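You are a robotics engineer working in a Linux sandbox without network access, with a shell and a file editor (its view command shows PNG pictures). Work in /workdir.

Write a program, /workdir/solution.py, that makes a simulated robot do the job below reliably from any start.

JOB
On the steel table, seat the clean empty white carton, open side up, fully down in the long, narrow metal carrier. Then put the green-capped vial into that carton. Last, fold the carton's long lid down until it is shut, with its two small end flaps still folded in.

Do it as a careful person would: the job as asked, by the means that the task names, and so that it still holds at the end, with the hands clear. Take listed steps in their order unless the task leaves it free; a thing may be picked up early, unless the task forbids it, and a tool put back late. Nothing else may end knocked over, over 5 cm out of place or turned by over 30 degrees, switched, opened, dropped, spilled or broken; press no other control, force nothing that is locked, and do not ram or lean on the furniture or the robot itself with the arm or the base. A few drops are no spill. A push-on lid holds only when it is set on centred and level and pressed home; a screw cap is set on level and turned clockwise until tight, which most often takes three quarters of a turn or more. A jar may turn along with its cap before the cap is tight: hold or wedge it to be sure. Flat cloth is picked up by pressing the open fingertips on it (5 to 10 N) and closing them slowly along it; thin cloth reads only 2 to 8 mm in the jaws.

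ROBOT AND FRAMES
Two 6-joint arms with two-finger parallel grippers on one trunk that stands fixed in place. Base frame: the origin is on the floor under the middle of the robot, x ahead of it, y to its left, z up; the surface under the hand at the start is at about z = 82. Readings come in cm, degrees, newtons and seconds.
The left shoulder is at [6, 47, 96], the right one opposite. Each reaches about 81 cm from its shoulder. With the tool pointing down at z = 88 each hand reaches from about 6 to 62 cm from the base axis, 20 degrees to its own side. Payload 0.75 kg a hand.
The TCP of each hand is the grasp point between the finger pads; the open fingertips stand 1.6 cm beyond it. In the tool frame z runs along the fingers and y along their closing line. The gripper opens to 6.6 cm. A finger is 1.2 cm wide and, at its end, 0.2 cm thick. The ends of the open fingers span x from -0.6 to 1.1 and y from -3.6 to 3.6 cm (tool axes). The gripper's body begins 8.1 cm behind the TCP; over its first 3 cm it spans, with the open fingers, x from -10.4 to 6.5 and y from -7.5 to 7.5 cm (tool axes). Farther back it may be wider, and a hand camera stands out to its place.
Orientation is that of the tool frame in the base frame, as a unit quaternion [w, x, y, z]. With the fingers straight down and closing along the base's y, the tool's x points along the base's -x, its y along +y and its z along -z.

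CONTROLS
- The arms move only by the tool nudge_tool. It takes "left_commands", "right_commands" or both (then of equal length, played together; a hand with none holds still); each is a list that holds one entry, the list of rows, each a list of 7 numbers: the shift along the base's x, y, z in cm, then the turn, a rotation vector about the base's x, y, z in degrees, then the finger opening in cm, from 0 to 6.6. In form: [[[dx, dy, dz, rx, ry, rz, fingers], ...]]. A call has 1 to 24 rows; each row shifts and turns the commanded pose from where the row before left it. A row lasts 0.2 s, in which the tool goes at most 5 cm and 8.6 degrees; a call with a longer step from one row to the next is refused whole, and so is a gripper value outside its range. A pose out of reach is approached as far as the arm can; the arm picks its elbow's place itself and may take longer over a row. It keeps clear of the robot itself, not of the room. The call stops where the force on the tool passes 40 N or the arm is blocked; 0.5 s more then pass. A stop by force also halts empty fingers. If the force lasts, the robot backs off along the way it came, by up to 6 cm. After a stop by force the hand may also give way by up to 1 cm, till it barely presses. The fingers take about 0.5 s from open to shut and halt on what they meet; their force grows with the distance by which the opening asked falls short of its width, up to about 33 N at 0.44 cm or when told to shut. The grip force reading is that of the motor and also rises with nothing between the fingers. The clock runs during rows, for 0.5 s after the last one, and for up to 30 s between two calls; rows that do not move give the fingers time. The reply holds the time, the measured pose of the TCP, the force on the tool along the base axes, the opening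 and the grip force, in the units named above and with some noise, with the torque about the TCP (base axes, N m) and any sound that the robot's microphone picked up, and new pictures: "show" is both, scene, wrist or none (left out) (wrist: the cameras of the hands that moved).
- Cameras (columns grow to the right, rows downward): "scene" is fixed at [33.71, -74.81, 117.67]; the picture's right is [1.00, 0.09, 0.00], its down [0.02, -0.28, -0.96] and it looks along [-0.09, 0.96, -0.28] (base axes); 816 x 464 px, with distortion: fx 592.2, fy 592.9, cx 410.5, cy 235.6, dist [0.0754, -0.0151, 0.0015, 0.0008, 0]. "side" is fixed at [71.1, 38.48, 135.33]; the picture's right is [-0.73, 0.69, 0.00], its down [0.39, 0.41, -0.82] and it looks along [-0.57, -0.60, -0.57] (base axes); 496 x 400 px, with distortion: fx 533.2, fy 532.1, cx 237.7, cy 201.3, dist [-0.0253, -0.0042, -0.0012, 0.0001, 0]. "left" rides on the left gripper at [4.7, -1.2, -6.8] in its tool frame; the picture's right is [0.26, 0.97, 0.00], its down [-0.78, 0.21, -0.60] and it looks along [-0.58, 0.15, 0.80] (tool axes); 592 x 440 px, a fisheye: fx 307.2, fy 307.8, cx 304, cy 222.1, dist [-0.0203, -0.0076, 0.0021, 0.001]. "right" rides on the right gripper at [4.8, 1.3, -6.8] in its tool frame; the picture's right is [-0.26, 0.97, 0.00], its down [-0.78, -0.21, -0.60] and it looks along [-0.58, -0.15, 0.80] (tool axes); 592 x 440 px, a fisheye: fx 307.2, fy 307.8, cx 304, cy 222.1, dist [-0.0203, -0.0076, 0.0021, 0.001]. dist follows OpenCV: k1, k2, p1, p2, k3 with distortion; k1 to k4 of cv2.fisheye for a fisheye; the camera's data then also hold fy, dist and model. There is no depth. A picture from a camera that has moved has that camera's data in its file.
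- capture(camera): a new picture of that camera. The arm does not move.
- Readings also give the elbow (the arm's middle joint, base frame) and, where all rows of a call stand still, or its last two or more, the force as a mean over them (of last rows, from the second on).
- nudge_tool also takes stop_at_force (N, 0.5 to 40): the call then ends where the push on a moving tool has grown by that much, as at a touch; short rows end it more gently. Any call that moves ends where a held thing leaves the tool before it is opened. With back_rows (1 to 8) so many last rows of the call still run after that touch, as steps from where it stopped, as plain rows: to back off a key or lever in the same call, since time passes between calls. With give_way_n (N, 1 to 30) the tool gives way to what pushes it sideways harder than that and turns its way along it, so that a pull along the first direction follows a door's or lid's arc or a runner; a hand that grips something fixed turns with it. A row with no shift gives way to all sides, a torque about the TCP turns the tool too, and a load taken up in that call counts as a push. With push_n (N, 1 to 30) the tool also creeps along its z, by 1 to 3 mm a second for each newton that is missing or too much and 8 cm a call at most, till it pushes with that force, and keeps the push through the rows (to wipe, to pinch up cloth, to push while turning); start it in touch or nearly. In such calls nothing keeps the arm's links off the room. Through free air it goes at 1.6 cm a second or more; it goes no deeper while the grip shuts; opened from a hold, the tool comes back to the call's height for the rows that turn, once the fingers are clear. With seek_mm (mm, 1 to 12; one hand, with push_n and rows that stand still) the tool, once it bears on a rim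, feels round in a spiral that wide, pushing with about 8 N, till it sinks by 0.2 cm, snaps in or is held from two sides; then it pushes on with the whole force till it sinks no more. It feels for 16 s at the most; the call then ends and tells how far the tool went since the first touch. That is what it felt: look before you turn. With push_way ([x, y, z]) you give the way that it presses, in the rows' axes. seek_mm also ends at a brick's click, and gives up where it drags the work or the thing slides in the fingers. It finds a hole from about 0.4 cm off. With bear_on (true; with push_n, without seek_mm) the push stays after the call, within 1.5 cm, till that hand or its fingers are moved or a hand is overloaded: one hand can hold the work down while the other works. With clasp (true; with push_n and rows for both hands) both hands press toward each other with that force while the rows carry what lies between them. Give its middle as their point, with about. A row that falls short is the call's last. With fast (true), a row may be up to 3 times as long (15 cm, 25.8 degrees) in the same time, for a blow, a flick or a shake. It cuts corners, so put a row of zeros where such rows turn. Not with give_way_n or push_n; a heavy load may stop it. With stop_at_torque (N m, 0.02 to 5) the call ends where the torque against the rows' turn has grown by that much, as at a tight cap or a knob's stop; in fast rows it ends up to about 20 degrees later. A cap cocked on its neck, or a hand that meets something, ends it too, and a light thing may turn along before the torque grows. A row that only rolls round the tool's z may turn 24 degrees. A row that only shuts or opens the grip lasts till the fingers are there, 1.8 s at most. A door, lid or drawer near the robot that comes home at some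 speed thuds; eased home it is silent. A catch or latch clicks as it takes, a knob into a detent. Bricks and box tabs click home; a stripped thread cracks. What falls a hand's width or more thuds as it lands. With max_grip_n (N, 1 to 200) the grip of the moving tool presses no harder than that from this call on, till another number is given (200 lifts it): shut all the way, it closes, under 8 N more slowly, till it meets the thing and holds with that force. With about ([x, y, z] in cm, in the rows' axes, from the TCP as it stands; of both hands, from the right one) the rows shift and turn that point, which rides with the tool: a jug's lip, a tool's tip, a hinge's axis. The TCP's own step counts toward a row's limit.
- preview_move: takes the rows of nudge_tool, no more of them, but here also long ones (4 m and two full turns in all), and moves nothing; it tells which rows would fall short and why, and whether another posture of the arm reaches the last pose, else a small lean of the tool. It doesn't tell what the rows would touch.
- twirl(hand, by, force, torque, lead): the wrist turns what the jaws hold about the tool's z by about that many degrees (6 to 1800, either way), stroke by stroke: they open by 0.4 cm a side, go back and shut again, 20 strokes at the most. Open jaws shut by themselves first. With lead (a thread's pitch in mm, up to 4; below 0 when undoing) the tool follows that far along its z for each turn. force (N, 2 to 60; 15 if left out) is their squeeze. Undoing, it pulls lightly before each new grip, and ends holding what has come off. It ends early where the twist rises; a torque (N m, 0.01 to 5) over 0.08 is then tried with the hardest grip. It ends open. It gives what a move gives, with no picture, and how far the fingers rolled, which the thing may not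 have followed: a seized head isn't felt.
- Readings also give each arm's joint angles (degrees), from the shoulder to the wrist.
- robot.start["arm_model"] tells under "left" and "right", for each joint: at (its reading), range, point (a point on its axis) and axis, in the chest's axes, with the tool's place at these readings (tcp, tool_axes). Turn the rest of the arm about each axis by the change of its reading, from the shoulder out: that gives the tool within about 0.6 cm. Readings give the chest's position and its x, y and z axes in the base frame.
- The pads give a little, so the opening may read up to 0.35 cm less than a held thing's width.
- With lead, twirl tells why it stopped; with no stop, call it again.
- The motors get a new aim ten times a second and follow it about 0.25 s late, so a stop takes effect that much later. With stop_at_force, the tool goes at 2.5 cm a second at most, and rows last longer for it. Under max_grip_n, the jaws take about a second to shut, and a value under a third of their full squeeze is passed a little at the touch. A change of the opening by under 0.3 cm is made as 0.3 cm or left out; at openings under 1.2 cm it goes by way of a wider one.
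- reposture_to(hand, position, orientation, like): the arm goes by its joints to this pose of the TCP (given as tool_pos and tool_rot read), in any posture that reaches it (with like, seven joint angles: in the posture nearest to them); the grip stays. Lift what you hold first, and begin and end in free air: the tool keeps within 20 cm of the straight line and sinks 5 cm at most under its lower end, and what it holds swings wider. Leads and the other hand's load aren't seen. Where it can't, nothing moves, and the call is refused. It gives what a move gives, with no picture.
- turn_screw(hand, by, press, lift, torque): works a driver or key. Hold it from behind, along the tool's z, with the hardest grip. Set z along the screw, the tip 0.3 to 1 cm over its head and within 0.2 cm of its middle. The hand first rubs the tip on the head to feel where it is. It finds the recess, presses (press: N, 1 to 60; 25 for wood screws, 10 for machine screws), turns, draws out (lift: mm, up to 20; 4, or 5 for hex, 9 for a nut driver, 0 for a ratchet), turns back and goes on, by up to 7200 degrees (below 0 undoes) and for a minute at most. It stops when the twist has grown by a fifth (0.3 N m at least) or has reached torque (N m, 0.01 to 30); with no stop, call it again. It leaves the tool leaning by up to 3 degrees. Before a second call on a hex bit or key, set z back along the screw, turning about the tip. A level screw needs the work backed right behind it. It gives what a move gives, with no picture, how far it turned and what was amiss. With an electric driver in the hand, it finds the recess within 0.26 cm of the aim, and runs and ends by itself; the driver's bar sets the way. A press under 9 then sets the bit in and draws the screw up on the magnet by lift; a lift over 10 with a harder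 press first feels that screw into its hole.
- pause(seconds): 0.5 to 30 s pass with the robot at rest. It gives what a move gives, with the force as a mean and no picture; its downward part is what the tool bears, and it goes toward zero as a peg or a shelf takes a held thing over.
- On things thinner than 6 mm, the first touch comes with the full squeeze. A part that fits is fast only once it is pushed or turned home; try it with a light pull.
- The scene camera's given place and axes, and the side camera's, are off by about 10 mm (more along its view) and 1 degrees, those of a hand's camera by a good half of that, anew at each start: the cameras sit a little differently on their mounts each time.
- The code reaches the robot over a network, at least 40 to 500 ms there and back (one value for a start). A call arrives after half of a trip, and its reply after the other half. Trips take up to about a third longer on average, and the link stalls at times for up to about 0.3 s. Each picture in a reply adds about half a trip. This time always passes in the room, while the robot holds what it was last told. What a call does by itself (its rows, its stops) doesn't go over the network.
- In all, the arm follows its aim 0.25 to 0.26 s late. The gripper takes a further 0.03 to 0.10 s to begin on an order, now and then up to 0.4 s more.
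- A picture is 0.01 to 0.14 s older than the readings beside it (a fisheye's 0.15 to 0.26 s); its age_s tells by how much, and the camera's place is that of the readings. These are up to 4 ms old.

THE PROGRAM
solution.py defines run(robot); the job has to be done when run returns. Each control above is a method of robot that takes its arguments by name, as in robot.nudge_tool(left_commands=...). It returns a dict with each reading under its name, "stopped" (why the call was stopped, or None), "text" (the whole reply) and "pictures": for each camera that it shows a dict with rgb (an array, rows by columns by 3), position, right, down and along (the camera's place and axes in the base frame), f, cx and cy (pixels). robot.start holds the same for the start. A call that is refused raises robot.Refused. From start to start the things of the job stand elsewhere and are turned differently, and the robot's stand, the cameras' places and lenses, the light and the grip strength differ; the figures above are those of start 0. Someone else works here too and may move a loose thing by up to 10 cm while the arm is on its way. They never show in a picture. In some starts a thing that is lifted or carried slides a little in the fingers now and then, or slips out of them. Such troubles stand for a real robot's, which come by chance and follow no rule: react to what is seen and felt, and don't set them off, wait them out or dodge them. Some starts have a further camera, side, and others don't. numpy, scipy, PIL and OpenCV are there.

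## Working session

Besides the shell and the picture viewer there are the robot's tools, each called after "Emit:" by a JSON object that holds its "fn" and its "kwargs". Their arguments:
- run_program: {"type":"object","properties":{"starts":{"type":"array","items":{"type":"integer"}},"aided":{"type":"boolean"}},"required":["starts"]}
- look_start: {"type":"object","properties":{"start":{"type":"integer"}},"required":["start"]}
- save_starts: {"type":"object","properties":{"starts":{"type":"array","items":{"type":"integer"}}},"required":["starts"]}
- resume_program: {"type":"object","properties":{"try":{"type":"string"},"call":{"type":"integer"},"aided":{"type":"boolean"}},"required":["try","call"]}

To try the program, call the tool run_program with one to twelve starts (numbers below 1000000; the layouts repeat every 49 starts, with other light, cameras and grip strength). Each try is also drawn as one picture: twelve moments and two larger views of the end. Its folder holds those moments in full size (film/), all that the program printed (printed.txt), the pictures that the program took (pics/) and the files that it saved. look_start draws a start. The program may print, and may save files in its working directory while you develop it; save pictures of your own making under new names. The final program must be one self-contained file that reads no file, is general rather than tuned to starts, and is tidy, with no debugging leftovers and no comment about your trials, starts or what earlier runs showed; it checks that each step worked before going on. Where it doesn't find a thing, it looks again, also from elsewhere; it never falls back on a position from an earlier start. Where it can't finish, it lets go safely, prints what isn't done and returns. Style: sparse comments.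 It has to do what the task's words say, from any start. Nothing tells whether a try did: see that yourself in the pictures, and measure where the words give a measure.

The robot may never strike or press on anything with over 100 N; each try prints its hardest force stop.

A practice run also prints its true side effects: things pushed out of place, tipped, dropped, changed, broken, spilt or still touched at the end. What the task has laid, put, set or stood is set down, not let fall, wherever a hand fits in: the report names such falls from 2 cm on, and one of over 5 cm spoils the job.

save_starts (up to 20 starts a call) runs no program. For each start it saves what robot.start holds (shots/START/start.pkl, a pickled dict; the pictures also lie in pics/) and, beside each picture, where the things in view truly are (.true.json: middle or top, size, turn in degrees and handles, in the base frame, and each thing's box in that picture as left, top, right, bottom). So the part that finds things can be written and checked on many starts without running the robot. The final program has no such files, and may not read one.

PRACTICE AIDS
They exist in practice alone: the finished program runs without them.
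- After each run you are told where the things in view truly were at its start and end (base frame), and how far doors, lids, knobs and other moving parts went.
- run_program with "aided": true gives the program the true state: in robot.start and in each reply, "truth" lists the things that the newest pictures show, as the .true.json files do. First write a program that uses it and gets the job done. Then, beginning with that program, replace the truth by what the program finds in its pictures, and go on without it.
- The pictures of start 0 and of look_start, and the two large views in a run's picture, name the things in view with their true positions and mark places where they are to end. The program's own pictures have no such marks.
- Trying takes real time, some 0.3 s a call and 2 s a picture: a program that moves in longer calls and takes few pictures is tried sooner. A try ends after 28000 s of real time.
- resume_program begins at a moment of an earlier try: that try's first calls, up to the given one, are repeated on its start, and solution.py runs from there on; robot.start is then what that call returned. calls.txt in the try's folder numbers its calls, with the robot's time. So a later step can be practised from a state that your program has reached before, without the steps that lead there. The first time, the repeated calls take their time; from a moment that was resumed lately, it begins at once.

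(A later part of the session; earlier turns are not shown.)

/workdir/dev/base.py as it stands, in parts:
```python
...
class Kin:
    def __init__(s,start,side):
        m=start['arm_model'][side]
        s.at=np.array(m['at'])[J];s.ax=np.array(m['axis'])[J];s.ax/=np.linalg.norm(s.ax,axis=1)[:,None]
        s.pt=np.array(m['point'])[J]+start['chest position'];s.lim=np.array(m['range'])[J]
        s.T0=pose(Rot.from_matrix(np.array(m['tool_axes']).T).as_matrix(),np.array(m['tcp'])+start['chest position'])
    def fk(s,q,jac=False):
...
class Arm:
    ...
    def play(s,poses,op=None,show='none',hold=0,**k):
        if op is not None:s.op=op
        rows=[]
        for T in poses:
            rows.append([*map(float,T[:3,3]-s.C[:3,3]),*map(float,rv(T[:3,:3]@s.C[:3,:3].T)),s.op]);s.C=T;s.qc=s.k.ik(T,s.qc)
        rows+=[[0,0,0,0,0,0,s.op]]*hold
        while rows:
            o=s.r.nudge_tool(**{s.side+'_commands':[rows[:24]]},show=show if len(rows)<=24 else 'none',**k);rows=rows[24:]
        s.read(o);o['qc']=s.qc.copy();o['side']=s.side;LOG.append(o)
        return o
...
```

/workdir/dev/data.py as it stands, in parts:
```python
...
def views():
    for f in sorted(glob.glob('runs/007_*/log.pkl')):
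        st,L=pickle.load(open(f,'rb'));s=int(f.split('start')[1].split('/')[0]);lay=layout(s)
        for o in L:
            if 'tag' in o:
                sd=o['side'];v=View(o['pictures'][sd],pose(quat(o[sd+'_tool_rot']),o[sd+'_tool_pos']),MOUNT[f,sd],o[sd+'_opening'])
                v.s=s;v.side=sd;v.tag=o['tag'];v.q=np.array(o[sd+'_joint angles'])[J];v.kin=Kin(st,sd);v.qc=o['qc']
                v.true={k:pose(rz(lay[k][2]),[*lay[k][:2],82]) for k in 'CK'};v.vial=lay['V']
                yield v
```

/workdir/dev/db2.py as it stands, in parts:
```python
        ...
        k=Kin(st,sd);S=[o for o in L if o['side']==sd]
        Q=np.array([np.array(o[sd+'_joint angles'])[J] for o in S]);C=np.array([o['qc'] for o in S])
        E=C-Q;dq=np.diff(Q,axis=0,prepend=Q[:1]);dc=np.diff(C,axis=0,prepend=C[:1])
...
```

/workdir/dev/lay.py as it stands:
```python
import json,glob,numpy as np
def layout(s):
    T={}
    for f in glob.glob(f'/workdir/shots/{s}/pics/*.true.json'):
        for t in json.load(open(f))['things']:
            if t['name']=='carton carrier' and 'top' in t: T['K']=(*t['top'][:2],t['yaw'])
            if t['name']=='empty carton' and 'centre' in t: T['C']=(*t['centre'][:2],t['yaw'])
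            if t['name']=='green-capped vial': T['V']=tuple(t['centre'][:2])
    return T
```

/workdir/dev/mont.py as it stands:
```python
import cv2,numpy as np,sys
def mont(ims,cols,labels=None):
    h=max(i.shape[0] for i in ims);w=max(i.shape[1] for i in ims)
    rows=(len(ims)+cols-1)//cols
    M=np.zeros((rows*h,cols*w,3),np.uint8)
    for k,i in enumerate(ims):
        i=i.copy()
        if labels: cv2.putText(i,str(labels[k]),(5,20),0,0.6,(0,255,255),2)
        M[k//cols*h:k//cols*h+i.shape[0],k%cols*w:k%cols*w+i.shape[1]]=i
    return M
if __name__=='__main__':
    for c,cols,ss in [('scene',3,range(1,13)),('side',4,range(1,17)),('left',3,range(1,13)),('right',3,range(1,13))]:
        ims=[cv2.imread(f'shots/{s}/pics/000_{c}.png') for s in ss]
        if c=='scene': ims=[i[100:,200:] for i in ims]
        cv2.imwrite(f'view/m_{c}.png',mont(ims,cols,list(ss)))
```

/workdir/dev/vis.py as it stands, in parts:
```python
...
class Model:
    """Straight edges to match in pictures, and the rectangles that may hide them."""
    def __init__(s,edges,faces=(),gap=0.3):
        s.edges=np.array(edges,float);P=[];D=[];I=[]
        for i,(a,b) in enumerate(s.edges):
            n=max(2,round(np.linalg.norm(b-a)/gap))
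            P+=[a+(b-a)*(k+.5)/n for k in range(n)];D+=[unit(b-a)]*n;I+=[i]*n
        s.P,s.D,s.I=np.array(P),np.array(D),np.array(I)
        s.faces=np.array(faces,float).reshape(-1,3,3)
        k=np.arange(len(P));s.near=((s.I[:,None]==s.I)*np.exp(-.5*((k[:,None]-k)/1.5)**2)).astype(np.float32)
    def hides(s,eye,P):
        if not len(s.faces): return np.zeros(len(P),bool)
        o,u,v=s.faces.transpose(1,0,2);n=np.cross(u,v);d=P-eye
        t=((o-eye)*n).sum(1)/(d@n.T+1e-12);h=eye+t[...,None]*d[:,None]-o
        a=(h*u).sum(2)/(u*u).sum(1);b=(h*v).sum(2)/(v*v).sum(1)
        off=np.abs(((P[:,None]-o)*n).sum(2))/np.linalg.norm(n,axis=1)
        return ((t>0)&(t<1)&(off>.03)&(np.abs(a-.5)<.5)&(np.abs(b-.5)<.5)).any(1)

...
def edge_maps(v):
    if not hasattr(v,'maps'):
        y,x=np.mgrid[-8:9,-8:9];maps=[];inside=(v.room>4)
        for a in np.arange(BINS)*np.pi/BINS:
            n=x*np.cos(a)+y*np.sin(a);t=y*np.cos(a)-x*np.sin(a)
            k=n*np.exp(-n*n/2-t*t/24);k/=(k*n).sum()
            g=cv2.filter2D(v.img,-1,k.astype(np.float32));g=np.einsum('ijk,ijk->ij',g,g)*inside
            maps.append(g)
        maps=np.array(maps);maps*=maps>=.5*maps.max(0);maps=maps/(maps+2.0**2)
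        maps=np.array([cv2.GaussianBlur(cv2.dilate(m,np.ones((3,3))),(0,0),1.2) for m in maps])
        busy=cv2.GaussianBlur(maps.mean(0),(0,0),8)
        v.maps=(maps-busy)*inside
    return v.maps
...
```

```bash
cd /workdir; cat > dev/p1_geo.py <<'E'
import cv2
import numpy as np
from numpy.linalg import inv, norm
from scipy.spatial.transform import Rotation

TABLE = 82.0
UP = np.array([0.0, 0.0, 1.0])
DOWN = np.diag([-1.0, 1.0, -1.0])
TIP = 1.6
OPEN = 6.6


class Trouble(Exception):
    pass


# ---------------------------------------------------------------- geometry

def rot(vector):
    return cv2.Rodrigues(np.radians(np.asarray(vector, float)))[0]


def rotvec(R):
    return Rotation.from_matrix(R).as_rotvec(degrees=True)


def rx(a):
    return rot([a, 0, 0])


def ry(a):
    return rot([0, a, 0])


def rz(a):
    return rot([0, 0, a])


def pose(R=np.eye(3), p=(0, 0, 0)):
    T = np.eye(4)
    T[:3, :3], T[:3, 3] = R, p
    return T


def shifted(T, by):
    return pose(T[:3, :3], T[:3, 3] + by)


def raised(T, by):
    return shifted(T, by * UP)


def apply(T, points):
    return np.asarray(points) @ T[:3, :3].T + T[:3, 3]


def unit(v):
    return np.asarray(v, float) / (norm(v) + 1e-12)


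def cross(a, b):
    return np.array([a[1] * b[2] - a[2] * b[1], a[2] * b[0] - a[0] * b[2], a[0] * b[1] - a[1] * b[0]])


def angle_about(axis, u, v):
    return np.degrees(np.arctan2(cross(u, v) @ axis, u @ v - (u @ axis) * (v @ axis)))


def wrap(a, period=360):
    return (a + period / 2) % period - period / 2


def yaw_of(T):
    return np.degrees(np.arctan2(T[1, 0] - T[0, 1], T[0, 0] + T[1, 1]))


def tilt_of(T):
    return np.degrees(np.arccos(np.clip(T[2, 2], -1, 1)))


def levelling(T):
    """The least turn that brings T's z axis upright."""
    return rot(unit(cross(T[:3, 2], UP)) * tilt_of(T))


def on_table(x, y, yaw=0.0):
    return pose(rz(yaw), [x, y, TABLE])


def apart(A, B):
    return norm(A[:3, 3] - B[:3, 3]), norm(rotvec(A[:3, :3] @ B[:3, :3].T))


def between(A, B, t):
    turn = rotvec(B[:3, :3] @ A[:3, :3].T)
    return pose(rot(turn * t) @ A[:3, :3], A[:3, 3] + t * (B[:3, 3] - A[:3, 3]))
E
cat > dev/p2_arm.py <<'E'
from p1_geo import *


# ---------------------------------------------------------------- arms

JOINTS = [0, 1, 3, 4, 5, 6]
FRICTION = np.array([0.16, 1.1, 0.5, 0.18, 0.28, 0.22])
SAG_BASE = np.array([0, 0.26, -0.12, 0, 0, 0])
SAG_PER_CM = np.array([0, 0.034, 0.0085, 0, 0.04, 0])


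class Chain:
    """Kinematics of one arm."""

    def __init__(self, start, side):
        model = start["arm_model"][side]
        self.at = np.array(model["at"])[JOINTS]
        self.limits = np.array(model["range"])[JOINTS]
        self.axes = np.array([unit(model["axis"][j]) for j in JOINTS])
        self.points = np.array(model["point"])[JOINTS] + start["chest position"]
        axes = Rotation.from_matrix(np.array(model["tool_axes"]).T).as_matrix()
        self.tool = pose(axes, np.add(model["tcp"], start["chest position"]))
        self.shoulder = self.points[1]
        self.wrist = apply(inv(self.tool), self.points[4])

    def links(self, q):
        T, frames = np.eye(4), []
        for axis, point, turn in zip(self.axes, self.points, q - self.at):
            R = rot(axis * turn)
            T = T @ pose(R, point - R @ point)
            frames.append(T)
        return frames

    def forward(self, q):
        return self.links(q)[-1] @ self.tool

    def sag(self, q):
        frames = self.links(q)
        weight = apply(frames[-1] @ self.tool, [0, 0, -14])
        levers = [cross(F[:3, :3] @ a, weight - apply(F, p))[2] for F, a, p in zip(frames, self.axes, self.points)]
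        return SAG_BASE + SAG_PER_CM * levers

    def solve(self, goal, margin=4):
        a = self.axes
        upper, fore = self.points[2] - self.shoulder, self.points[4] - self.points[2]
        w = apply(goal, self.wrist) - self.shoulder
        c = (w @ w - upper @ upper - fore @ fore) / (2 * norm(upper) * norm(fore))
        if not -0.9 < c < 0.985:
            return None
        d0 = angle_about(a[0], upper + fore, w)
        d2 = np.degrees(np.arccos(c)) - angle_about(a[2], upper, fore)
        R0, R2 = rot(a[0] * d0), rot(a[2] * d2)
        d1 = angle_about(a[1], upper + R2 @ fore, R0.T @ w)
        M = (R0 @ rot(a[1] * d1) @ R2).T @ goal[:3, :3] @ self.tool[:3, :3].T
        d3 = angle_about(a[3], a[5], M @ a[5])
        R3 = rot(a[3] * d3)
        d4 = angle_about(a[4], a[5], R3.T @ M @ a[5])
        d5 = angle_about(a[5], a[4], (R3 @ rot(a[4] * d4)).T @ M @ a[4])
        q = wrap(self.at + [d0, d1, d2, d3, d4, d5])
        return q if np.all((q > self.limits[:, 0] + margin) & (q < self.limits[:, 1] - margin)) else None


class Arm:
    """Moves one hand. Poses are the readings, corrected by what its camera has shown of the table."""

    def __init__(self, robot, side):
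        self.robot, self.side = robot, side
        self.chain = Chain(robot.start, side)
        self.skew, self.offset = np.eye(3), np.zeros(3)
        self.way, self.trim = np.zeros(6), np.zeros(6)
        self.opening = OPEN
        self.take(robot.start)
        self.aim, self.target = self.reading, self.q
        picture = robot.start["pictures"][side]
        self.mount = inv(self.reading) @ camera_pose(picture)

    def take(self, reply):
        w, x, y, z = reply[self.side + "_tool_rot"]
        self.reading = pose(Rotation.from_quat([x, y, z, w]).as_matrix(), reply[self.side + "_tool_pos"])
        q = self.chain.solve(self.reading, -20)
        self.q = np.array(reply[self.side + "_joint angles"])[JOINTS] if q is None else q
        self.gap = reply[self.side + "_opening"]
        self.reply = reply

    def corrected(self, reading):
        return pose(self.skew @ reading[:3, :3], reading[:3, 3] + self.offset)

    @property
    def T(self):
        return self.corrected(self.reading)

    def solve(self, goal, margin=4):
        return self.chain.solve(pose(self.skew.T @ goal[:3, :3], goal[:3, 3] - self.offset), margin)

    def sync(self):
        """Makes the commanded pose known, which the rows are counted from."""
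        self.aim = raised(self.reading, 1.5)
        x, y, z, w = Rotation.from_matrix(self.aim[:3, :3]).as_quat().tolist()
        self.take(self.robot.reposture_to(hand=self.side, position=self.aim[:3, 3].tolist(), orientation=[w, x, y, z]))
        self.target = self.q

    def send(self, aims, wait=0, **options):
        rows = []
        for aim in aims:
            shift, turn = aim[:3, 3] - self.aim[:3, 3], rotvec(aim[:3, :3] @ self.aim[:3, :3].T)
            n = 1 + int(max(norm(shift) / 4.9, norm(turn) / 8.5))
            rows += [[*(shift / n).tolist(), *(turn / n).tolist(), self.opening]] * n
            self.aim = aim
        rows += [[0, 0, 0, 0, 0, 0, self.opening]] * wait
        for i in range(0, len(rows), 24):
            self.take(self.robot.nudge_tool(**{self.side + "_commands": [rows[i:i + 24]]}, **options))
            if self.reply["stopped"]:
                self.aim, self.target, self.way = self.reading, self.q, np.zeros(6)
                return False
        return True

    def lead(self):
        """The aim that leaves the joints at their target in spite of friction and weight."""
        return self.chain.forward(self.target + self.chain.sag(self.target) + self.way * FRICTION + self.trim)

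    def follow(self, path, wait=0, **options):
        aims, turned_at = [], self.q
        for q in path:
            moves = np.abs(q - turned_at) > 0.08
            self.way = np.where(moves, np.sign(q - turned_at), self.way)
            turned_at = np.where(moves, q, turned_at)
            self.target = q
            aims.append(self.lead())
        return self.send(aims, wait, **options)

    def line(self, goals, step):
        path, last = [], self.corrected(self.chain.forward(self.target))
        for goal in goals:
            far, turn = apart(last, goal)
            n = 1 + int(max(far / step, turn / (2.5 * step)))
            path += [self.solve(between(last, goal, i / n), 1) for i in range(1, n + 1)]
            last = goal
        if any(q is None for q in path):
            raise Trouble("a place is out of reach")
        return path

    def glide(self, *goals, step=1.0, wait=0, **options):
        return self.follow(self.line(goals, step), wait, **options)

    def swing(self, goal, wait=0):
        q = self.solve(goal, 1)
        if q is None:
            raise Trouble("a place is out of reach")
        far, turn = apart(self.T, goal)
        n = 1 + int(max(far / 3, turn / 7, np.abs(q - self.target).max() / 7))
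        return self.follow([self.target + (q - self.target) * i / n for i in range(1, n + 1)], wait)

    def settle(self, goal, within=0.1, tries=4):
        q = self.solve(goal, 0)
        for _ in range(tries):
            far, turn = apart(self.T, goal)
            if q is None or (far < within and turn < 0.8):
                break
            error = q - self.q
            effect = np.abs(error) * np.radians([55, 55, 40, 20, 20, 8])
            acts = effect > min(0.4 * within, effect.max() / 2)
            onward = np.sign(error) == self.way
            missed = self.target - self.q
            self.trim += acts * np.where(onward, 0.8, 0.4) * np.clip(missed, -0.6, 0.6)
            self.way = np.where(acts, np.sign(error), self.way)
            self.target = np.where(acts, q, self.target)
            self.send([self.lead()], 1)

    def jaws(self, opening, **options):
        self.opening = float(opening)
        self.send([], 3, **options)


def camera_pose(picture):
    axes = np.array([picture["right"], picture["down"], picture["along"]]).T
    return pose(Rotation.from_matrix(axes).as_matrix(), picture["position"])
E
cat > solution.py <<'E'
import sys; sys.path.insert(0,'/workdir/dev')
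from p2_arm import *
np.set_printoptions(precision=2,suppress=True,linewidth=200)
def run(robot):
    rng=np.random.default_rng(int(robot.start['left_tool_pos'][0]*100))
    L=Arm(robot,'left');R=Arm(robot,'right');R.sync();R.swing(pose(DOWN,[28,-42,108]));L.sync()
    for i in range(7):
        while True:
            G=pose(rz(rng.uniform(-180,180))@ry(rng.uniform(-10,25))@DOWN,[rng.uniform(28,50),rng.uniform(0,22),100])
            q=L.solve(G)
            if q is not None and q[2]>48 and L.solve(raised(G,-6)) is not None: break
        L.swing(G);print('swing',L.T[:3,3]-G[:3,3],L.q-L.target,'elbow',L.q[2].round())
        for k in range(3):
            L.settle(G,.08,1);print('   ',L.T[:3,3]-G[:3,3],L.q-L.solve(G),L.way.astype(int))
        for k in range(2):
            G=raised(G,-3);L.glide(G,step=.6);print('down',L.T[:3,3]-G[:3,3],L.q-L.target,L.reply['left_ft_force'])
        G=shifted(G,rng.normal(size=3)*.3);L.glide(G);print('small',L.T[:3,3]-G[:3,3],L.q-L.target)
        for k in range(2):
            L.settle(G,.08,1);print('   ',L.T[:3,3]-G[:3,3],L.q-L.solve(G),L.way.astype(int))
        L.glide(raised(G,6),step=2)
    print('.'*1500)
E
```

```text
(no output)
```

Emit:
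{"fn": "run_program", "kwargs": {"starts": [3], "aided": true}}

```text
start 3: the program ran to its end; ended at 139 s after 74 calls; force stops 0; side effects: none; picture: runs/009_start3/film.png
truly, at the start (base frame, cm): empty carton middle [37.2, 13.8, 84.0], turned -115.0 degrees; carton carrier top [37.2, -3.7, 82.4], turned -131.0 degrees; green-capped vial middle [39.4, -18.8, 83.7], turned -90.0 degrees; empty carton top [37.2, 13.8, 82.2], turned -115.0 degrees; carton lid middle [35.9, 11.0, 87.6], turned to 130.3 degrees (shut 0.0, open 165.0); front dust flap middle [33.1, 15.6, 86.1], turned to -0.0 degrees (shut 0.0, open 150.0); rear dust flap middle [41.3, 11.9, 86.1], turned to -0.0 degrees (shut 0.0, open 150.0); carton carrier middle [37.2, -3.7, 83.8], turned -131.0 degrees; front dust flap middle [55.0, 17.0, 87.3], turned to 112.0 degrees (shut 0.0, open 150.0); flip-off cap middle [39.4, -18.8, 85.6], turned -90.0 degrees; packed vial middle [57.0, 18.0, 84.1], turned 153.0 degrees; packed vial middle [57.2, 16.3, 84.1], turned -75.0 degrees; packed vial middle [59.1, 18.2, 84.1], turned 81.0 degrees; carton lid middle [61.6, 14.5, 87.7], turned to 125.0 degrees (shut 0.0, open 165.0); packed vial middle [59.3, 16.5, 84.1], turned -37.0 degrees; packed vial middle [61.3, 18.3, 84.1], turned 39.0 degrees
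truly, at the end (base frame, cm): empty carton middle [37.2, 13.8, 84.0], turned -115.0 degrees; carton carrier top [37.2, -3.7, 82.4], turned -131.0 degrees; green-capped vial middle [39.4, -18.8, 83.7], turned -90.0 degrees; empty carton top [37.2, 13.8, 82.2], turned -115.0 degrees; carton lid middle [35.9, 11.0, 87.6], turned to 130.3 degrees (shut 0.0, open 165.0); rear dust flap middle [41.3, 11.9, 86.1], turned to -0.0 degrees (shut 0.0, open 150.0); front dust flap middle [55.0, 17.0, 87.3], turned to 112.0 degrees (shut 0.0, open 150.0); front dust flap middle [33.1, 15.6, 86.1], turned to -0.0 degrees (shut 0.0, open 150.0); packed vial middle [57.0, 18.0, 84.1], turned 153.0 degrees; packed vial middle [57.2, 16.3, 84.1], turned -75.0 degrees; carton lid middle [61.6, 14.5, 87.7], turned to 125.0 degrees (shut 0.0, open 165.0); packed vial middle [59.1, 18.2, 84.1], turned 81.0 degrees; packed vial middle [59.3, 16.5, 84.1], turned -37.0 degrees; packed vial middle [61.3, 18.3, 84.1], turned 39.0 degrees; packed vial middle [61.4, 16.6, 84.1], turned 126.0 degrees; filled carton middle [61.4, 17.5, 84.0], turned -86.0 degrees
truly, parts that move: carton lid turns from 0 (shut) to 165 (open) degrees: 130.3 at the start, 130.3 to 130.3 on the way, 130.3 at the end; front dust flap turns from 0 (shut) to 150 (open) degrees: -0 at the start, -0 to -0 on the way, -0 at the end; rear dust flap turns from 0 (shut) to 150 (open) degrees: -0 at the start, -0 to -0 on the way, -0 at the end; front dust flap turns from 0 (shut) to 150 (open) degrees: 112 at the start, 112 to 112 on the way, 112 at the end; carton lid turns from 0 (shut) to 165 (open) degrees: 125 at the start, 125 to 125 on the way, 125 at the end; carton drawer slides from 0 (shut) to 300 (open) mm: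 0 at the start, 0 to 0 on the way, 0 at the end
 0.1 ] [ 0.08 -0.04 -0.09  0.06 -0.16 -0.17] [5.3, -3.3, 6.6]
small [-0.19 -0.13 -0.09] [ 0.15 -0.18  0.51  0.25 -0.38  0.16]
    [ 0.11 -0.1   0.17] [ 0.05  0.21 -0.71 -0.12  0.38  0.37] [-1  1 -1 -1  1  1]
    [ 0.02 -0.11 -0.13] [ 0.02 -0.01  0.29  0.18 -0.57  0.03] [-1 -1  1  1 -1 -1]
swing [ 0.07 -0.1  -0.14] [ 0.13  0.12  0.1  -0.24 -0.41  0.3 ] elbow 70.0
    [-0.02  0.04  0.15] [-0.07 -0.25  0.09  0.13 -0.04 -0.36] [-1 -1 -1  1  1 -1]
    [-0.03  0.02  0.25] [-0.05 -0.21 -0.15  0.13  0.21  0.1 ] [ 1  1 -1 -1  1  1]
    [ 0.1   0.03 -0.38] [-0.01  0.2   0.44 -0.25 -0.59  0.1 ] [ 1  1  1 -1 -1  1]
down [ 0.03 -0.02 -0.33] [ 0.11  0.29  0.21 -0.31 -0.32  0.23] [2.1, -2.4, 6.2]
down [ 0.03  0.03 -0.18] [-0.04  0.18  0.06 -0.03 -0.11 -0.16] [2.3, -3.4, 6.0]
small [ 0.    0.07 -0.22] [-0.03  0.2   0.11 -0.09 -0.04  0.23]
    [ 0.18 -0.02  0.16] [-0.06 -0.16 -0.03 -0.2  -0.38  0.11] [-1 -1 -1 -1 -1  1]
    [-0.11 -0.12 -0.1 ] [ 0.25  0.3  -0.29 -0.13  0.39  0.35] [ 1  1 -1  1  1  1]
........................................................................................................................................................................................................................................................................................................................................................................................................................................................................................................................................................................................................................................................................................................................................................................................................................................................................................................................................................................................................................................................................................................................................................................................................................................................................................................................................................................................................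....................................................................................................................................................
```

```bash
cd /workdir; grep -v '^\.\.\.' runs/009_start3/printed.txt
```

```text
swing [0.12 0.05 0.27] [-0.13 -0.28 -0.17 -0.1   0.01 -0.19] elbow 104.0
    [-0.18 -0.06 -0.4 ] [ 0.19  0.28  0.42  0.13 -0.25  0.17] [ 1  1  1  1 -1  1]
    [-0.01 -0.11  0.12] [ 0.1   0.   -0.22  0.05  0.09  0.16] [-1 -1 -1 -1  1  1]
    [-0.11  0.11 -0.01] [-0.05 -0.2   0.25  0.05  0.09  0.06] [-1 -1  1 -1  1  1]
down [-0.05  0.12 -0.16] [-0.05  0.15  0.08 -0.13  0.23  0.13] [2.9, -1.8, 6.5]
down [-0.02  0.12 -0.19] [-0.08  0.23  0.04 -0.14  0.19  0.1 ] [3.4, -1.5, 7.0]
small [-0.1   0.05 -0.12] [-0.02  0.17  0.    0.11  0.31  0.06]
    [-0.02 -0.13  0.28] [ 0.14 -0.27 -0.18  0.07  0.09  0.2 ] [ 1 -1 -1 -1 -1  1]
    [-0.03  0.12 -0.12] [-0.12  0.04  0.18  0.04  0.02  0.12] [-1  1  1 -1 -1  1]
swing [ 0.07  0.01 -0.15] [-0.05  0.24 -0.08 -0.06  0.03  0.34] elbow 69.0
    [-0.06  0.07  0.07] [ 0.09 -0.09  0.02 -0.19  0.23 -0.36] [ 1 -1  1 -1  1 -1]
    [-0.02  0.04 -0.32] [-0.02  0.33  0.11  0.04  0.07 -0.2 ] [-1  1  1  1 -1  1]
    [ 0.16 -0.2   0.25] [-0.07  0.16 -0.75  0.17  0.08  0.13] [-1 -1 -1  1 -1  1]
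down [ 0.12  0.03 -0.03] [-0.06 -0.09  0.19 -0.18 -0.39  0.2 ] [-0.5, 1.8, 4.3]
down [ 0.1  -0.09  0.04] [-0.09  0.12 -0.29  0.16 -0.01 -0.23] [1.9, -2.8, 6.2]
small [ 0.11 -0.19 -0.  ] [ 0.06  0.24 -0.39 -0.06 -0.12  0.29]
    [0.12 0.08 0.1 ] [-0.14  0.09 -0.33 -0.09  0.39 -0.59] [-1 -1  1 -1  1 -1]
    [-0.04  0.04  0.06] [ 0.03 -0.1   0.05 -0.06  0.11  0.1 ] [ 1 -1  1 -1 -1  1]
swing [-0.09  0.07  0.03] [-0.01 -0.27  0.32 -0.02 -0.12 -0.31] elbow 88.0
    [-0.04  0.09 -0.06] [-0.15 -0.2   0.44  0.18 -0.29  0.49] [-1  1 -1  1  1  1]
    [-0.02  0.04 -0.06] [ 0.02  0.1  -0.05 -0.12  0.17  0.03] [ 1  1 -1 -1  1 -1]
    [-0.02  0.04 -0.06] [ 0.02  0.1  -0.05 -0.12  0.17  0.03] [ 1  1 -1 -1  1 -1]
down [-0.17 -0.13 -0.1 ] [ 0.22 -0.    0.23  0.12 -0.13 -0.15] [3.1, -2.6, 6.4]
down [ 0.03 -0.01 -0.15] [ 0.05  0.45 -0.39 -0.18  0.39  0.15] [3.0, -2.2, 6.2]
small [ 0.31 -0.29  0.25] [ 0.05  0.2  -0.77  0.19 -0.11 -0.06]
    [-0.04  0.07  0.07] [ 0.11 -0.05 -0.15 -0.43  0.33  0.26] [-1 -1  1 -1  1  1]
    [-0.08  0.06 -0.2 ] [-0.01  0.17  0.17 -0.01  0.02 -0.34] [-1  1  1  1 -1 -1]
swing [-0.26  0.09 -0.13] [ 0.24 -0.08  0.35 -0.2   0.31  0.53] elbow 70.0
    [ 0.05 -0.09 -0.03] [-0.07  0.    0.07  0.23 -0.36 -0.53] [-1  1 -1  1 -1 -1]
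    [ 0.09 -0.11 -0.02] [-0.09  0.09 -0.09  0.23 -0.29 -0.55] [ 1  1 -1 -1  1  1]
    [-0.01  0.11  0.  ] [-0.1   0.   -0.02  0.05  0.28 -0.19] [ 1 -1  1 -1  1  1]
down [-0.02  0.06 -0.23] [ 0.12  0.04  0.38 -0.39 -0.28  0.59] [4.8, -5.0, 6.2]
down [ 0.   -0.03  0.07] [ 0.07  0.07 -0.25 -0.12  0.28  0.37] [2.8, -3.7, 6.4]
small [-0.06  0.06 -0.13] [ 0.01  0.19 -0.07  0.01  0.31  0.4 ]
    [-0.08 -0.05  0.13] [ 0.16 -0.13 -0.02 -0.1   0.09  0.32] [ 1 -1  1  1 -1 -1]
    [-0.01 -0.04 -0.08] [ 0.08  0.04  0.11 -0.08 -0.22 -0.09] [-1  1  1  1 -1 -1]
swing [ 0.14 -0.12  0.11] [-0.08  0.23 -0.52 -0.01  0.16 -0.39] elbow 84.0
    [-0.13  0.02 -0.03] [ 0.15 -0.21  0.38 -0.09 -0.22 -0.02] [ 1 -1  1 -1 -1  1]
    [ 0.02  0.   -0.08] [ 0.09  0.22 -0.15 -0.27  0.24  0.46] [-1  1 -1 -1  1  1]
    [-0.08 -0.04 -0.03] [ 0.06 -0.24  0.43  0.05 -0.54  0.14] [-1 -1  1  1 -1 -1]
down [ 0.12 -0.06 -0.13] [-0.13  0.25 -0.11  0.04 -0.19 -0.11] [0.7, -3.5, 7.1]
down [-0.01 -0.1  -0.17] [ 0.05  0.24 -0.02 -0.   -0.21  0.1 ] [1.0, -2.4, 6.8]
small [ 0.02 -0.02 -0.02] [ 0.05  0.12 -0.12 -0.17  0.12 -0.14]
    [ 0.02 -0.02 -0.02] [ 0.05  0.12 -0.12 -0.17  0.12 -0.14] [-1 -1  1 -1  1 -1]
    [ 0.02 -0.02 -0.02] [ 0.05  0.12 -0.12 -0.17  0.12 -0.14] [-1 -1  1 -1  1 -1]
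swing [0.11 0.09 0.2 ] [-0.23 -0.13 -0.13  0.2   0.01 -0.44] elbow 51.0
    [ 0.03  0.13 -0.09] [-0.17 -0.03  0.23  0.1  -0.03  0.23] [ 1  1  1 -1  1  1]
    [-0.04  0.03 -0.14] [ 0.1   0.2  -0.12 -0.27  0.27 -0.05] [ 1  1 -1 -1  1 -1]
    [ 0.14 -0.06  0.01] [-0.12  0.16 -0.27  0.19 -0.15 -0.35] [-1 -1  1  1 -1 -1]
down [ 0.03 -0.08  0.05] [-0.01  0.14 -0.32  0.13  0.12  0.09] [23.0, -17.3, 5.1]
down [ 0.01 -0.13  0.1 ] [ 0.08 -0.04 -0.09  0.06 -0.16 -0.17] [5.3, -3.3, 6.6]
small [-0.19 -0.13 -0.09] [ 0.15 -0.18  0.51  0.25 -0.38  0.16]
    [ 0.11 -0.1   0.17] [ 0.05  0.21 -0.71 -0.12  0.38  0.37] [-1  1 -1 -1  1  1]
    [ 0.02 -0.11 -0.13] [ 0.02 -0.01  0.29  0.18 -0.57  0.03] [-1 -1  1  1 -1 -1]
swing [ 0.07 -0.1  -0.14] [ 0.13  0.12  0.1  -0.24 -0.41  0.3 ] elbow 70.0
    [-0.02  0.04  0.15] [-0.07 -0.25  0.09  0.13 -0.04 -0.36] [-1 -1 -1  1  1 -1]
    [-0.03  0.02  0.25] [-0.05 -0.21 -0.15  0.13  0.21  0.1 ] [ 1  1 -1 -1  1  1]
    [ 0.1   0.03 -0.38] [-0.01  0.2   0.44 -0.25 -0.59  0.1 ] [ 1  1  1 -1 -1  1]
down [ 0.03 -0.02 -0.33] [ 0.11  0.29  0.21 -0.31 -0.32  0.23] [2.1, -2.4, 6.2]
down [ 0.03  0.03 -0.18] [-0.04  0.18  0.06 -0.03 -0.11 -0.16] [2.3, -3.4, 6.0]
small [ 0.    0.07 -0.22] [-0.03  0.2   0.11 -0.09 -0.04  0.23]
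    [ 0.18 -0.02  0.16] [-0.06 -0.16 -0.03 -0.2  -0.38  0.11] [-1 -1 -1 -1 -1  1]
    [-0.11 -0.12 -0.1 ] [ 0.25  0.3  -0.29 -0.13  0.39  0.35] [ 1  1 -1  1  1  1]
```

```bash
cd /workdir; cat > dev/p3_vis.py <<'E'
from p2_arm import *


# ---------------------------------------------------------------- shapes

HALF_WIDTH, HALF_LENGTH, RIM = 1.86, 5.9, 4.02
HINGE = np.array([1.77, 0.0, 4.08])
LID_WIDTH, LID_OPEN = 3.86, 130.0
MOUTH = 3.0
PLATE, WALL_TOP = 0.4, 3.62
VIAL_HEIGHT, CAP_RADIUS = 3.8, 0.75


class Shape:
    """Straight edges to match in pictures, and the rectangles that may hide them."""

    def __init__(self, edges, faces=(), spacing=0.3):
        self.edges, self.faces = np.array(edges, float), np.array(faces, float).reshape(-1, 3, 3)
        points, directions, owner = [], [], []
        for i, (a, b) in enumerate(self.edges):
            n = max(2, round(norm(b - a) / spacing))
            points += [a + (b - a) * (k + 0.5) / n for k in range(n)]
            directions += [unit(b - a)] * n
            owner += [i] * n
        self.points, self.directions, self.owner = np.array(points), np.array(directions), np.array(owner)
        k = np.arange(len(points))
        self.near = (self.owner[:, None] == self.owner) * np.exp(-0.5 * ((k[:, None] - k) / 1.5) ** 2)
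        self.normals = np.cross(self.faces[:, 1], self.faces[:, 2])

    def coarse(self):
        return Shape(self.edges, self.faces, 0.8)

    def hides(self, eye, points):
        corner, u, v = self.faces.transpose(1, 0, 2)
        n, ray = self.normals, points - eye
        t = ((corner - eye) * n).sum(1) / (ray @ n.T + 1e-12)
        a = (((eye - corner) * u).sum(1) + t * (ray @ u.T)) / (u * u).sum(1)
        b = (((eye - corner) * v).sum(1) + t * (ray @ v.T)) / (v * v).sum(1)
        off = np.abs(points @ n.T - (corner * n).sum(1)) / norm(n, axis=1)
        return ((t > 0) & (t < 1) & (off > 0.03) & (np.abs(a - 0.5) < 0.5) & (np.abs(b - 0.5) < 0.5)).any(1)


def block(x, y0, y1, z0, z1, foot=True):
    corners = [(-x, y0), (x, y0), (x, y1), (-x, y1)]
    edges, faces = [], [[(-x, y0, z1), (2 * x, 0, 0), (0, y1 - y0, 0)]]
    for a, b in zip(corners, corners[1:] + corners[:1]):
        edges.append([(*a, z1), (*b, z1)])
        if z1 - z0 > 0.6:
            edges.append([(*a, z0), (*a, z1)])
        if foot:
            edges.append([(*a, z0), (*b, z0)])
        faces.append([(*a, z0), (b[0] - a[0], b[1] - a[1], 0), (0, 0, z1 - z0)])
    return edges, faces


def lid_way(angle):
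    return np.array([-np.cos(np.radians(angle)), 0, np.sin(np.radians(angle))])


def carton_shape(lid=LID_OPEN):
    """The carton: y along it, the lid's hinge on the +x side, the origin under its middle."""
    edges, faces = block(HALF_WIDTH, -HALF_LENGTH, HALF_LENGTH, 0, RIM)
    faces[0][0] = (-HALF_WIDTH, -HALF_LENGTH, RIM - 0.1)
    along, out = np.array([0, HALF_LENGTH, 0]), lid_way(lid) * LID_WIDTH
    a, b = HINGE - along, HINGE + along
    edges[3] = [a - [0.03, 0, 0], b - [0.03, 0, 0]]
    edges += [[a + out, b + out], [a, a + out], [b, b + out]]
    faces.append([a, 2 * along, out])
    for s in (-1, 1):
        edges += [[(-0.6, s * MOUTH, RIM), (1.6, s * MOUTH, RIM)], [(-1.76, s * 5.3, RIM), (-1.32, s * 3.6, RIM)]]
    return Shape(edges, faces)


def carrier_shape():
    """The carrier: a plate with two end walls and a block behind each."""
    parts = [block(2.36, -10.2, 10.2, 0, PLATE, foot=False),
             block(2.33, -6.5, -6.17, PLATE, WALL_TOP), block(2.33, 6.2, 6.49, PLATE, WALL_TOP),
             block(2.05, -9.72, -6.5, PLATE, 2.25), block(2.12, 6.49, 9.85, PLATE, 1.22)]
    return Shape([e for edges, _ in parts for e in edges], [f for _, faces in parts for f in faces])


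def finger_points(outline, gap, side):
    return np.array([(x, side * (gap / 2 + out), z) for x, out, z in outline])


FINGER_EDGES = [[(0.8, 0.285, 1.4), (1.2, 1.135, -0.6)], [(0.65, 0, 1.6), (-0.1, 0, 1.59)],
                [(-0.27, 0.02, 1.4), (-1.43, 0.33, -1.8)]]
FINGER_OUTLINE = [(0.76, 0.2, 1.6), (0.76, 0, 1.6), (-0.2, 0, 1.6), (-2.4, 0.55, -4.5), (-2.4, 0.55, -9),
                  (2, 4, -9), (2.2, 3.2, -4.5), (2, 2.6, -3.2), (1.4, 1.6, -1.7), (0.76, 0.2, 1.6)]


# ---------------------------------------------------------------- pictures

class View:
    def __init__(self, picture, T=None):
        self.rgb = picture["rgb"]
        self.h, self.w = self.rgb.shape[:2]
        self.T = camera_pose(picture) if T is None else T
        self.f = np.array([picture["f"], picture.get("fy", picture["f"])])
        self.centre = np.array([picture["cx"], picture["cy"]])
        self.k = np.r_[picture.get("dist", []), np.zeros(5)]
        self.fisheye = picture.get("model") == "fisheye"
        smooth = cv2.GaussianBlur(self.rgb.astype(np.float32), (0, 0), 0.7)
        grey = smooth.mean(2)
        self.features = np.dstack([grey, (smooth[..., 0] - smooth[..., 2]) * 0.5, (smooth[..., 1] - grey) * 0.7])
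        self.free = np.pad(np.ones((self.h - 2, self.w - 2), np.uint8), 1)
        if self.fisheye:
            v, u = np.mgrid[:self.h, :self.w]
            self.free[np.hypot(u - self.centre[0], v - self.centre[1]) > self.f[0]] = 0
        self.maps = None
        self.block([])

    def block(self, outlines):
        """Leaves out what lies behind these outlines, given in the camera's frame."""
        for outline in outlines:
            ring = np.concatenate([np.linspace(a, b, 8) for a, b in zip(outline, outline[1:])])
            cv2.fillPoly(self.free, [self.pixels(ring).round().astype(np.int32)], 0)
        self.room = cv2.distanceTransform(self.free, cv2.DIST_L2, 3)

    def pixels(self, P):
        x, y, z, k = P[..., 0], P[..., 1], P[..., 2], self.k
        if self.fisheye:
            r = np.hypot(x, y) + 1e-9
            t = np.arctan2(r, z)
            u = t * t
            g = t * (1 + u * (k[0] + u * (k[1] + u * (k[2] + u * k[3])))) / r
            return np.stack([x * g, y * g], -1) * self.f + self.centre
        z = np.maximum(z, 1e-3)
        x, y = np.clip(x / z, -1.2, 1.2), np.clip(y / z, -1.2, 1.2)
        u = x * x + y * y
        g = 1 + u * (k[0] + u * (k[1] + u * k[4]))
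        return np.stack([x * g + 2 * k[2] * x * y + k[3] * (u + 2 * x * x),
                         y * g + k[2] * (u + 2 * y * y) + 2 * k[3] * x * y], -1) * self.f + self.centre

    def rays(self, uv):
        d = (np.asarray(uv, float) - self.centre) / self.f
        r = norm(d, axis=-1, keepdims=True) + 1e-9
        t, k = r, self.k
        for _ in range(8):
            u = t * t
            t = r / (1 + u * (k[0] + u * (k[1] + u * (k[2] + u * k[3]) * self.fisheye)))
        t = t if self.fisheye else np.arctan(t)
        return np.concatenate([d * np.sin(t) / r, np.cos(t)], -1) @ self.T[:3, :3].T

    def where(self, points):
        return self.pixels(apply(inv(self.T), points))

    def shows(self, points, margin=3):
        return sample(self.room, self.where(np.reshape(points, (-1, 3)))) > margin

    def project(self, shape, T):
        C = inv(self.T) @ T
        P = apply(C, shape.points)
        uv = self.pixels(P)
        tangent = (self.pixels(P + 0.02 * shape.directions @ C[:3, :3].T) - uv) / 0.02
        scale = norm(tangent, axis=1) + 1e-9
        return P, uv, tangent[:, ::-1] * [1, -1] / scale[:, None], scale

    def visible(self, shape, T, uv, others=()):
        seen = sample(self.room, uv) > 3
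        for other, U in [(shape, T), *others]:
            seen &= ~other.hides(apply(inv(U), self.T[:3, 3]), apply(inv(U) @ T, shape.points))
        return seen

    def edge_maps(self):
        if self.maps is None:
            y, x = np.mgrid[-8:9, -8:9]
            inside, maps = self.room > 4, []
            for a in np.arange(12) * np.pi / 12:
                n, t = x * np.cos(a) + y * np.sin(a), y * np.cos(a) - x * np.sin(a)
                kernel = n * np.exp(-n * n / 2 - t * t / 24)
                g = cv2.filter2D(self.features, -1, (kernel / (kernel * n).sum()).astype(np.float32))
                maps.append(np.einsum("ijk,ijk->ij", g, g) * inside)
            maps = np.array(maps)
            maps *= maps >= 0.5 * maps.max(0)
            maps = np.array([cv2.GaussianBlur(cv2.dilate(m / (m + 4), np.ones((3, 3))), (0, 0), 1.2) for m in maps])
            self.maps = (maps - cv2.GaussianBlur(maps.mean(0), (0, 0), 8)) * inside
        return self.maps


def sample(image, uv):
    uv = np.asarray(uv, np.float32)
    found = cv2.remap(image, uv.reshape(-1, uv.shape[-2], 2), None, cv2.INTER_LINEAR)
    return found.reshape(uv.shape[:-1] + image.shape[2:])


def edge_candidates(view, shape, T, reach, others):
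    """For each point of the shape: the picture's edges across it, and how a twist of the shape moves it."""
    P, uv, n, scale = view.project(shape, T)
    seen = view.visible(shape, T, uv, others)
    offsets = np.arange(-reach - 1, reach + 1.01, 0.5)
    across = uv[:, None] + offsets[:, None] * n[:, None]
    profile = sample(view.features, across)
    slope = (profile[:, 4:] - profile[:, :-4]) / 2 * (sample(view.room, across[:, 2:-2]) > 2.5)[..., None]
    near = shape.near[seen] * seen
    near = (near / near.sum(1, keepdims=True)).astype(np.float32)
    g = norm((near @ slope.reshape(len(slope), -1)).reshape(-1, *slope.shape[1:]), axis=2)
    before, middle, after = g[:, :-2], g[:, 1:-1], g[:, 2:]
    peak = (middle >= before) & (middle > after)
    place = offsets[3:-3] + peak * 0.25 * (before - after) / np.minimum(before - 2 * middle + after, -1e-6)
    moves = np.stack([((view.pixels(P + 0.01 * e) - uv) * n).sum(1) / 0.01 for e in (inv(view.T) @ T)[:3, :3].T], 1)
    jacobian = np.c_[np.radians(np.cross(shape.points, moves)), moves]
    return place, peak * middle ** 2 / (middle ** 2 + 6), jacobian[seen], np.minimum(1, scale[seen] * 0.06)


def fit(pairs, start, turn_sd, shift_sd, reaches=(6, 4, 3, 2), others=()):
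    """Fits one pose to (view, shape) pairs; the deviations are about and along the base's axes.
    Returns the pose and the share of its edges that the pictures bear out."""
    axes = np.kron(np.eye(2), start[:3, :3])
    prior = axes.T @ np.diag(np.r_[turn_sd, shift_sd] ** -2.0) @ axes
    T = start
    for reach in reaches:
        found = [edge_candidates(view, shape, T, reach, others) for view, shape in pairs]
        place, strength, A, worth = map(np.concatenate, zip(*found))
        if len(A) < 12:
            return T, 0.0
        back = np.r_[rotvec(T[:3, :3].T @ start[:3, :3]), T[:3, :3].T @ (start[:3, 3] - T[:3, 3])]
        x = np.zeros(6)
        for blur in np.geomspace(reach * 0.5, max(reach * 0.2, 0.7), 6):
            w = strength * np.exp(-0.5 * ((place - (A @ x)[:, None]) / blur) ** 2)
            total = w.sum(1)
            weight = worth * total / (total + 0.15) / (4 * blur ** 2)
            wanted = (w * place).sum(1) / (total + 1e-9)
            x = np.linalg.solve(A.T @ (A * weight[:, None]) + prior, A.T @ (weight * wanted) + prior @ back)
        T = T @ pose(rot(x[:3]), x[3:])
    hits = (strength * np.exp(-0.5 * (place - (A @ x)[:, None]) ** 2)).max(1)
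    return T, float(hits @ worth / (worth.sum() + 5))


def slide(view, shape, T, half, turns, others=()):
    """Slides the shape about on its level round T. Returns a (score, pose) for each turn, the best first."""
    maps = view.edge_maps()
    step = norm(T[:3, 3] - view.T[:3, 3]) / view.f[0] * 3.5
    n = int(np.ceil(half / step))
    grid = (np.mgrid[-n:n + 1, -n:n + 1].reshape(2, -1) * step).astype(np.float32)
    found = []
    for turn in turns:
        U = pose(rz(turn) @ T[:3, :3], T[:3, 3])
        P, uv, normal, scale = view.project(shape, U)
        seen = view.visible(shape, U, uv, others)
        if seen.sum() < 10:
            continue
        P, uv, normal = P[seen], uv[seen].astype(np.float32) + 0.5, normal[seen]
        worth = np.minimum(1, scale[seen] * step / 3.5).astype(np.float32)
        moves = np.stack([view.pixels(P + e) - view.pixels(P - e) for e in view.T[:2, :3]], -1).astype(np.float32) / 2
        u = np.clip(uv[:, :1] + moves[:, 0] @ grid, 0, view.w - 1).astype(np.int32)
        v = np.clip(uv[:, 1:] + moves[:, 1] @ grid, 0, view.h - 1).astype(np.int32)
        bins = np.round(np.arctan2(normal[:, 1], normal[:, 0]) / np.pi * 12).astype(np.int32) % 12
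        scores = worth @ maps.ravel()[(bins[:, None] * view.h + v) * view.w + u]
        best = scores.argmax()
        U[:2, 3] += grid[:, best]
        found.append((float(scores[best] / (worth.sum() + 0.1 * len(shape.points))), U))
    return sorted(found, key=lambda c: -c[0])


def find_mount(mount, shots):
    """The hand camera's true place on the hand, from the fingers in (picture, opening) shots."""
    grid = np.mgrid[-1.3:1.31:0.1, -1.3:1.31:0.1, -2.7:2.71:0.18].reshape(3, -1).T
    pairs, scores = [], -0.002 * ((grid / [0.33, 0.33, 0.75]) ** 2).sum(1)
    for picture, gap in shots:
        view = View(picture, np.eye(4))
        edges = [apply(inv(mount), finger_points(edge, gap, s)[::s]) for s in (1, -1) for edge in FINGER_EDGES]
        pairs.append((view, Shape(edges, spacing=0.1)))
        rough = Shape(edges, spacing=0.4)
        outward = view.project(rough, np.eye(4))[2]
        uv = view.pixels(rough.points + grid[:, None])
        light = np.log(view.features[..., 0] + 10)
        contrast = sample(light, uv + 3 * outward) - sample(light, uv - 3 * outward)
        scores = scores + np.clip(contrast, -0.3, 0.9).mean(1) / len(shots)
    T, _ = fit(pairs, pose(p=grid[scores.argmax()]), [0.05] * 3, [1] * 3, (4, 3))
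    T, score = fit(pairs, pose(p=T[:3, 3]), [0.4] * 3, [1] * 3, (3, 2, 2))
    return mount @ inv(T), score
E
cat > dev/dbg.py <<'E'
import sys,glob,pickle,time; sys.path.insert(0,'/workdir/dev')
import numpy as np,cv2
from mont import mont
from lay import layout
np.set_printoptions(precision=2,suppress=True,linewidth=200)
def draw(v,items,z=2,box=None,others=()):
    im=cv2.resize(v.rgb[...,::-1],None,fx=z,fy=z,interpolation=cv2.INTER_CUBIC);allp=[]
    for i,(M,T) in enumerate(items):
        P,uv,n,ln=v.project(M,T);ok=v.visible(M,T,uv,[o for j,o in enumerate(items) if j!=i]);allp+=list(uv[ok])
        for p in uv[ok]: cv2.circle(im,tuple(int(c) for c in ((p+.5)*z-.5)*8),int(8*max(1,z/3)),[(0,0,255),(255,0,255),(0,255,0)][i%3],-1,cv2.LINE_AA,3)
    if box:
        c=(np.min(allp,0)+np.max(allp,0))/2*z if allp else v.centre*z;im=cv2.getRectSubPix(im,box,tuple(map(float,c)))
    return im
E
cat > dev/t5.py <<'E'
from dbg import *
from p3_vis import *
g,X,D=pickle.load(open('/workdir/dev/fing2.pkl','rb'))
MOUNT={(d[0],d[1]):(d[2],d[2]@pose(rot(x[:3]),x[3:])) for d,x in zip(D,X)}
for f in sorted(glob.glob('runs/007_*/log.pkl')):
    st,L=pickle.load(open(f,'rb'))
    for sd in('left','right'):
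        S=[(o['pictures'][sd],o[sd+'_opening']) for o in L if o['side']==sd and o.get('tag')=='fing']
        M0,M1=MOUNT[f,sd];t=time.time()
        r=[]
        for sh in(S[::2],S[:1],[(st['pictures'][sd],st[sd+'_opening'])]):
            M,sc=find_mount(M0,sh);E=M@inv(M1)
            r.append(f'{sc:.2f} tip{apply(E,[0,0,1.6])-[0,0,1.6]} far{apply(E,[0,0,10])-[0,0,10]} {rotvec(E[:3,:3]).round(1)}')
        print(f[13:-8],sd[0],(inv(M0)@M1)[:3,3],*r,round(time.time()-t,1))
E
python3 dev/t5.py
```

```text
t1 l [ 0.11 -0.21 -2.22] 0.40 tip[-0.24 -0.13  0.57] far[-0.32 -0.2   0.57] [ 0.5 -0.6 -0.8] 0.35 tip[-0.99  0.11  2.52] far[-1.07  0.03  2.52] [ 0.6 -0.5 -0.1] 0.34 tip[-0.99  0.09  2.54] far[-1.05  0.    2.54] [ 0.6 -0.4 -0.2] 0.5
t1 r [-0.15 -0.02  1.02] 0.41 tip[ 0.3   0.02 -0.85] far[ 0.36 -0.02 -0.85] [ 0.2  0.4 -0. ] 0.43 tip[ 0.23  0.12 -0.7 ] far[ 0.3  0.1 -0.7] [0.1 0.5 0.3] 0.44 tip[ 0.33  0.03 -0.99] far[ 0.4  -0.02 -0.99] [ 0.3  0.5 -0.1] 0.3
t13 l [-0.58  0.23 -0.21] 0.26 tip[-0.83  0.14  2.34] far[-0.82  0.14  2.34] [0.  0.1 0.2] 0.48 tip[-0.73  0.25  2.21] far[-0.73  0.26  2.21] [-0.1  0.   0. ] 0.41 tip[ 0.39 -0.17 -1.22] far[ 0.41 -0.17 -1.22] [ 0.   0.1 -0.2] 0.4
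t13 r [-0.45  0.42 -0.3 ] 0.97 tip[ 0.    0.   -0.01] far[ 0.02 -0.01 -0.01] [0.1 0.1 0. ] 0.43 tip[ 0.3   0.16 -0.94] far[ 0.33  0.14 -0.94] [0.1 0.2 0.5] 0.35 tip[-0.94 -0.05  2.88] far[-0.93 -0.07  2.88] [0.1 0.1 0.4] 0.3
t16 l [ 0.28 -0.15 -0.36] 0.38 tip[ 0.41 -0.01 -1.09] far[ 0.39 -0.01 -1.09] [ 0.  -0.1  0.2] 0.52 tip[-0.74  0.15  2.07] far[-0.74  0.14  2.07] [0.1 0.  0.3] 0.34 tip[-0.38  0.06  1.06] far[-0.4   0.04  1.06] [ 0.2 -0.1  0.1] 0.3
t16 r [-0.36 -0.44  0.56] 0.96 tip[ 0.02 -0.   -0.03] far[ 0.06  0.04 -0.03] [-0.3  0.3 -0.2] 0.52 tip[ 0.24  0.08 -0.66] far[ 0.32  0.13 -0.66] [-0.3  0.5  0.1] 0.49 tip[ 0.26  0.01 -0.7 ] far[ 0.32  0.02 -0.7 ] [-0.1  0.4 -0.2] 0.3
t2 l [ 0.2  -0.64  1.52] 0.94 tip[ 0.01 -0.01 -0.03] far[ 0.02 -0.01 -0.03] [ 0.  0. -0.] 0.44 tip[ 0.19 -0.08 -0.57] far[ 0.19 -0.13 -0.57] [ 0.3 -0.  -0.1] 0.42 tip[ 0.38 -0.04 -1.11] far[ 0.39 -0.1  -1.11] [0.4 0.  0.2] 0.3
t2 r [ 0.07  0.83 -0.15] 0.53 tip[ 0.1  -0.07 -0.32] far[ 0.1  -0.02 -0.32] [-0.4  0.  -0.6] 0.44 tip[-0.67 -0.15  2.18] far[-0.66 -0.14  2.18] [-0.1  0.  -0.1] 0.47 tip[-0.01  0.14 -0.  ] far[-0.02  0.17 -0.  ] [-0.2 -0.   0.4] 0.4
t24 l [-0.48 -0.05 -0.84] 0.50 tip[-0.31  0.22  0.87] far[-0.33  0.28  0.87] [-0.4 -0.1  0.5] 0.35 tip[-0.51  0.24  1.44] far[-0.55  0.23  1.44] [ 0.  -0.3  0.5] 0.36 tip[-0.54  0.23  1.53] far[-0.59  0.23  1.53] [ 0.1 -0.3  0.5] 0.4
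t24 r [ 0.21  0.37 -1.06] 0.97 tip[ 0.01  0.01 -0.03] far[ 0.03  0.02 -0.03] [-0.1  0.1 -0. ] 0.38 tip[-1.31 -0.2   3.81] far[-1.32 -0.13  3.81] [-0.5 -0.1  0.3] 0.35 tip[-0.91 -0.15  2.65] far[-0.91 -0.08  2.65] [-0.4 -0.   0.1] 0.3
t42 l [-0.04 -0.1  -0.79] 0.32 tip[0.01 0.16 0.24] far[-0.04  0.08  0.24] [ 0.5 -0.4 -0.6] 0.46 tip[-0.74  0.14  2.04] far[-0.77  0.16  2.04] [-0.2 -0.2 -0.3] 0.33 tip[-0.32  0.03  0.83] far[-0.36  0.04  0.83] [-0.1 -0.3 -0.3] 0.4
t42 r [ 0.1  -0.51 -0.  ] 0.48 tip[ 0.21 -0.11 -0.55] far[ 0.21 -0.16 -0.55] [ 0.3  0.  -0.8] 0.66 tip[ 0.21 -0.11 -0.55] far[ 0.22 -0.16 -0.55] [ 0.4  0.  -0.8] 0.41 tip[ 0.32 -0.01 -0.83] far[ 0.32 -0.09 -0.83] [ 0.5  0.  -0.4] 0.3
```

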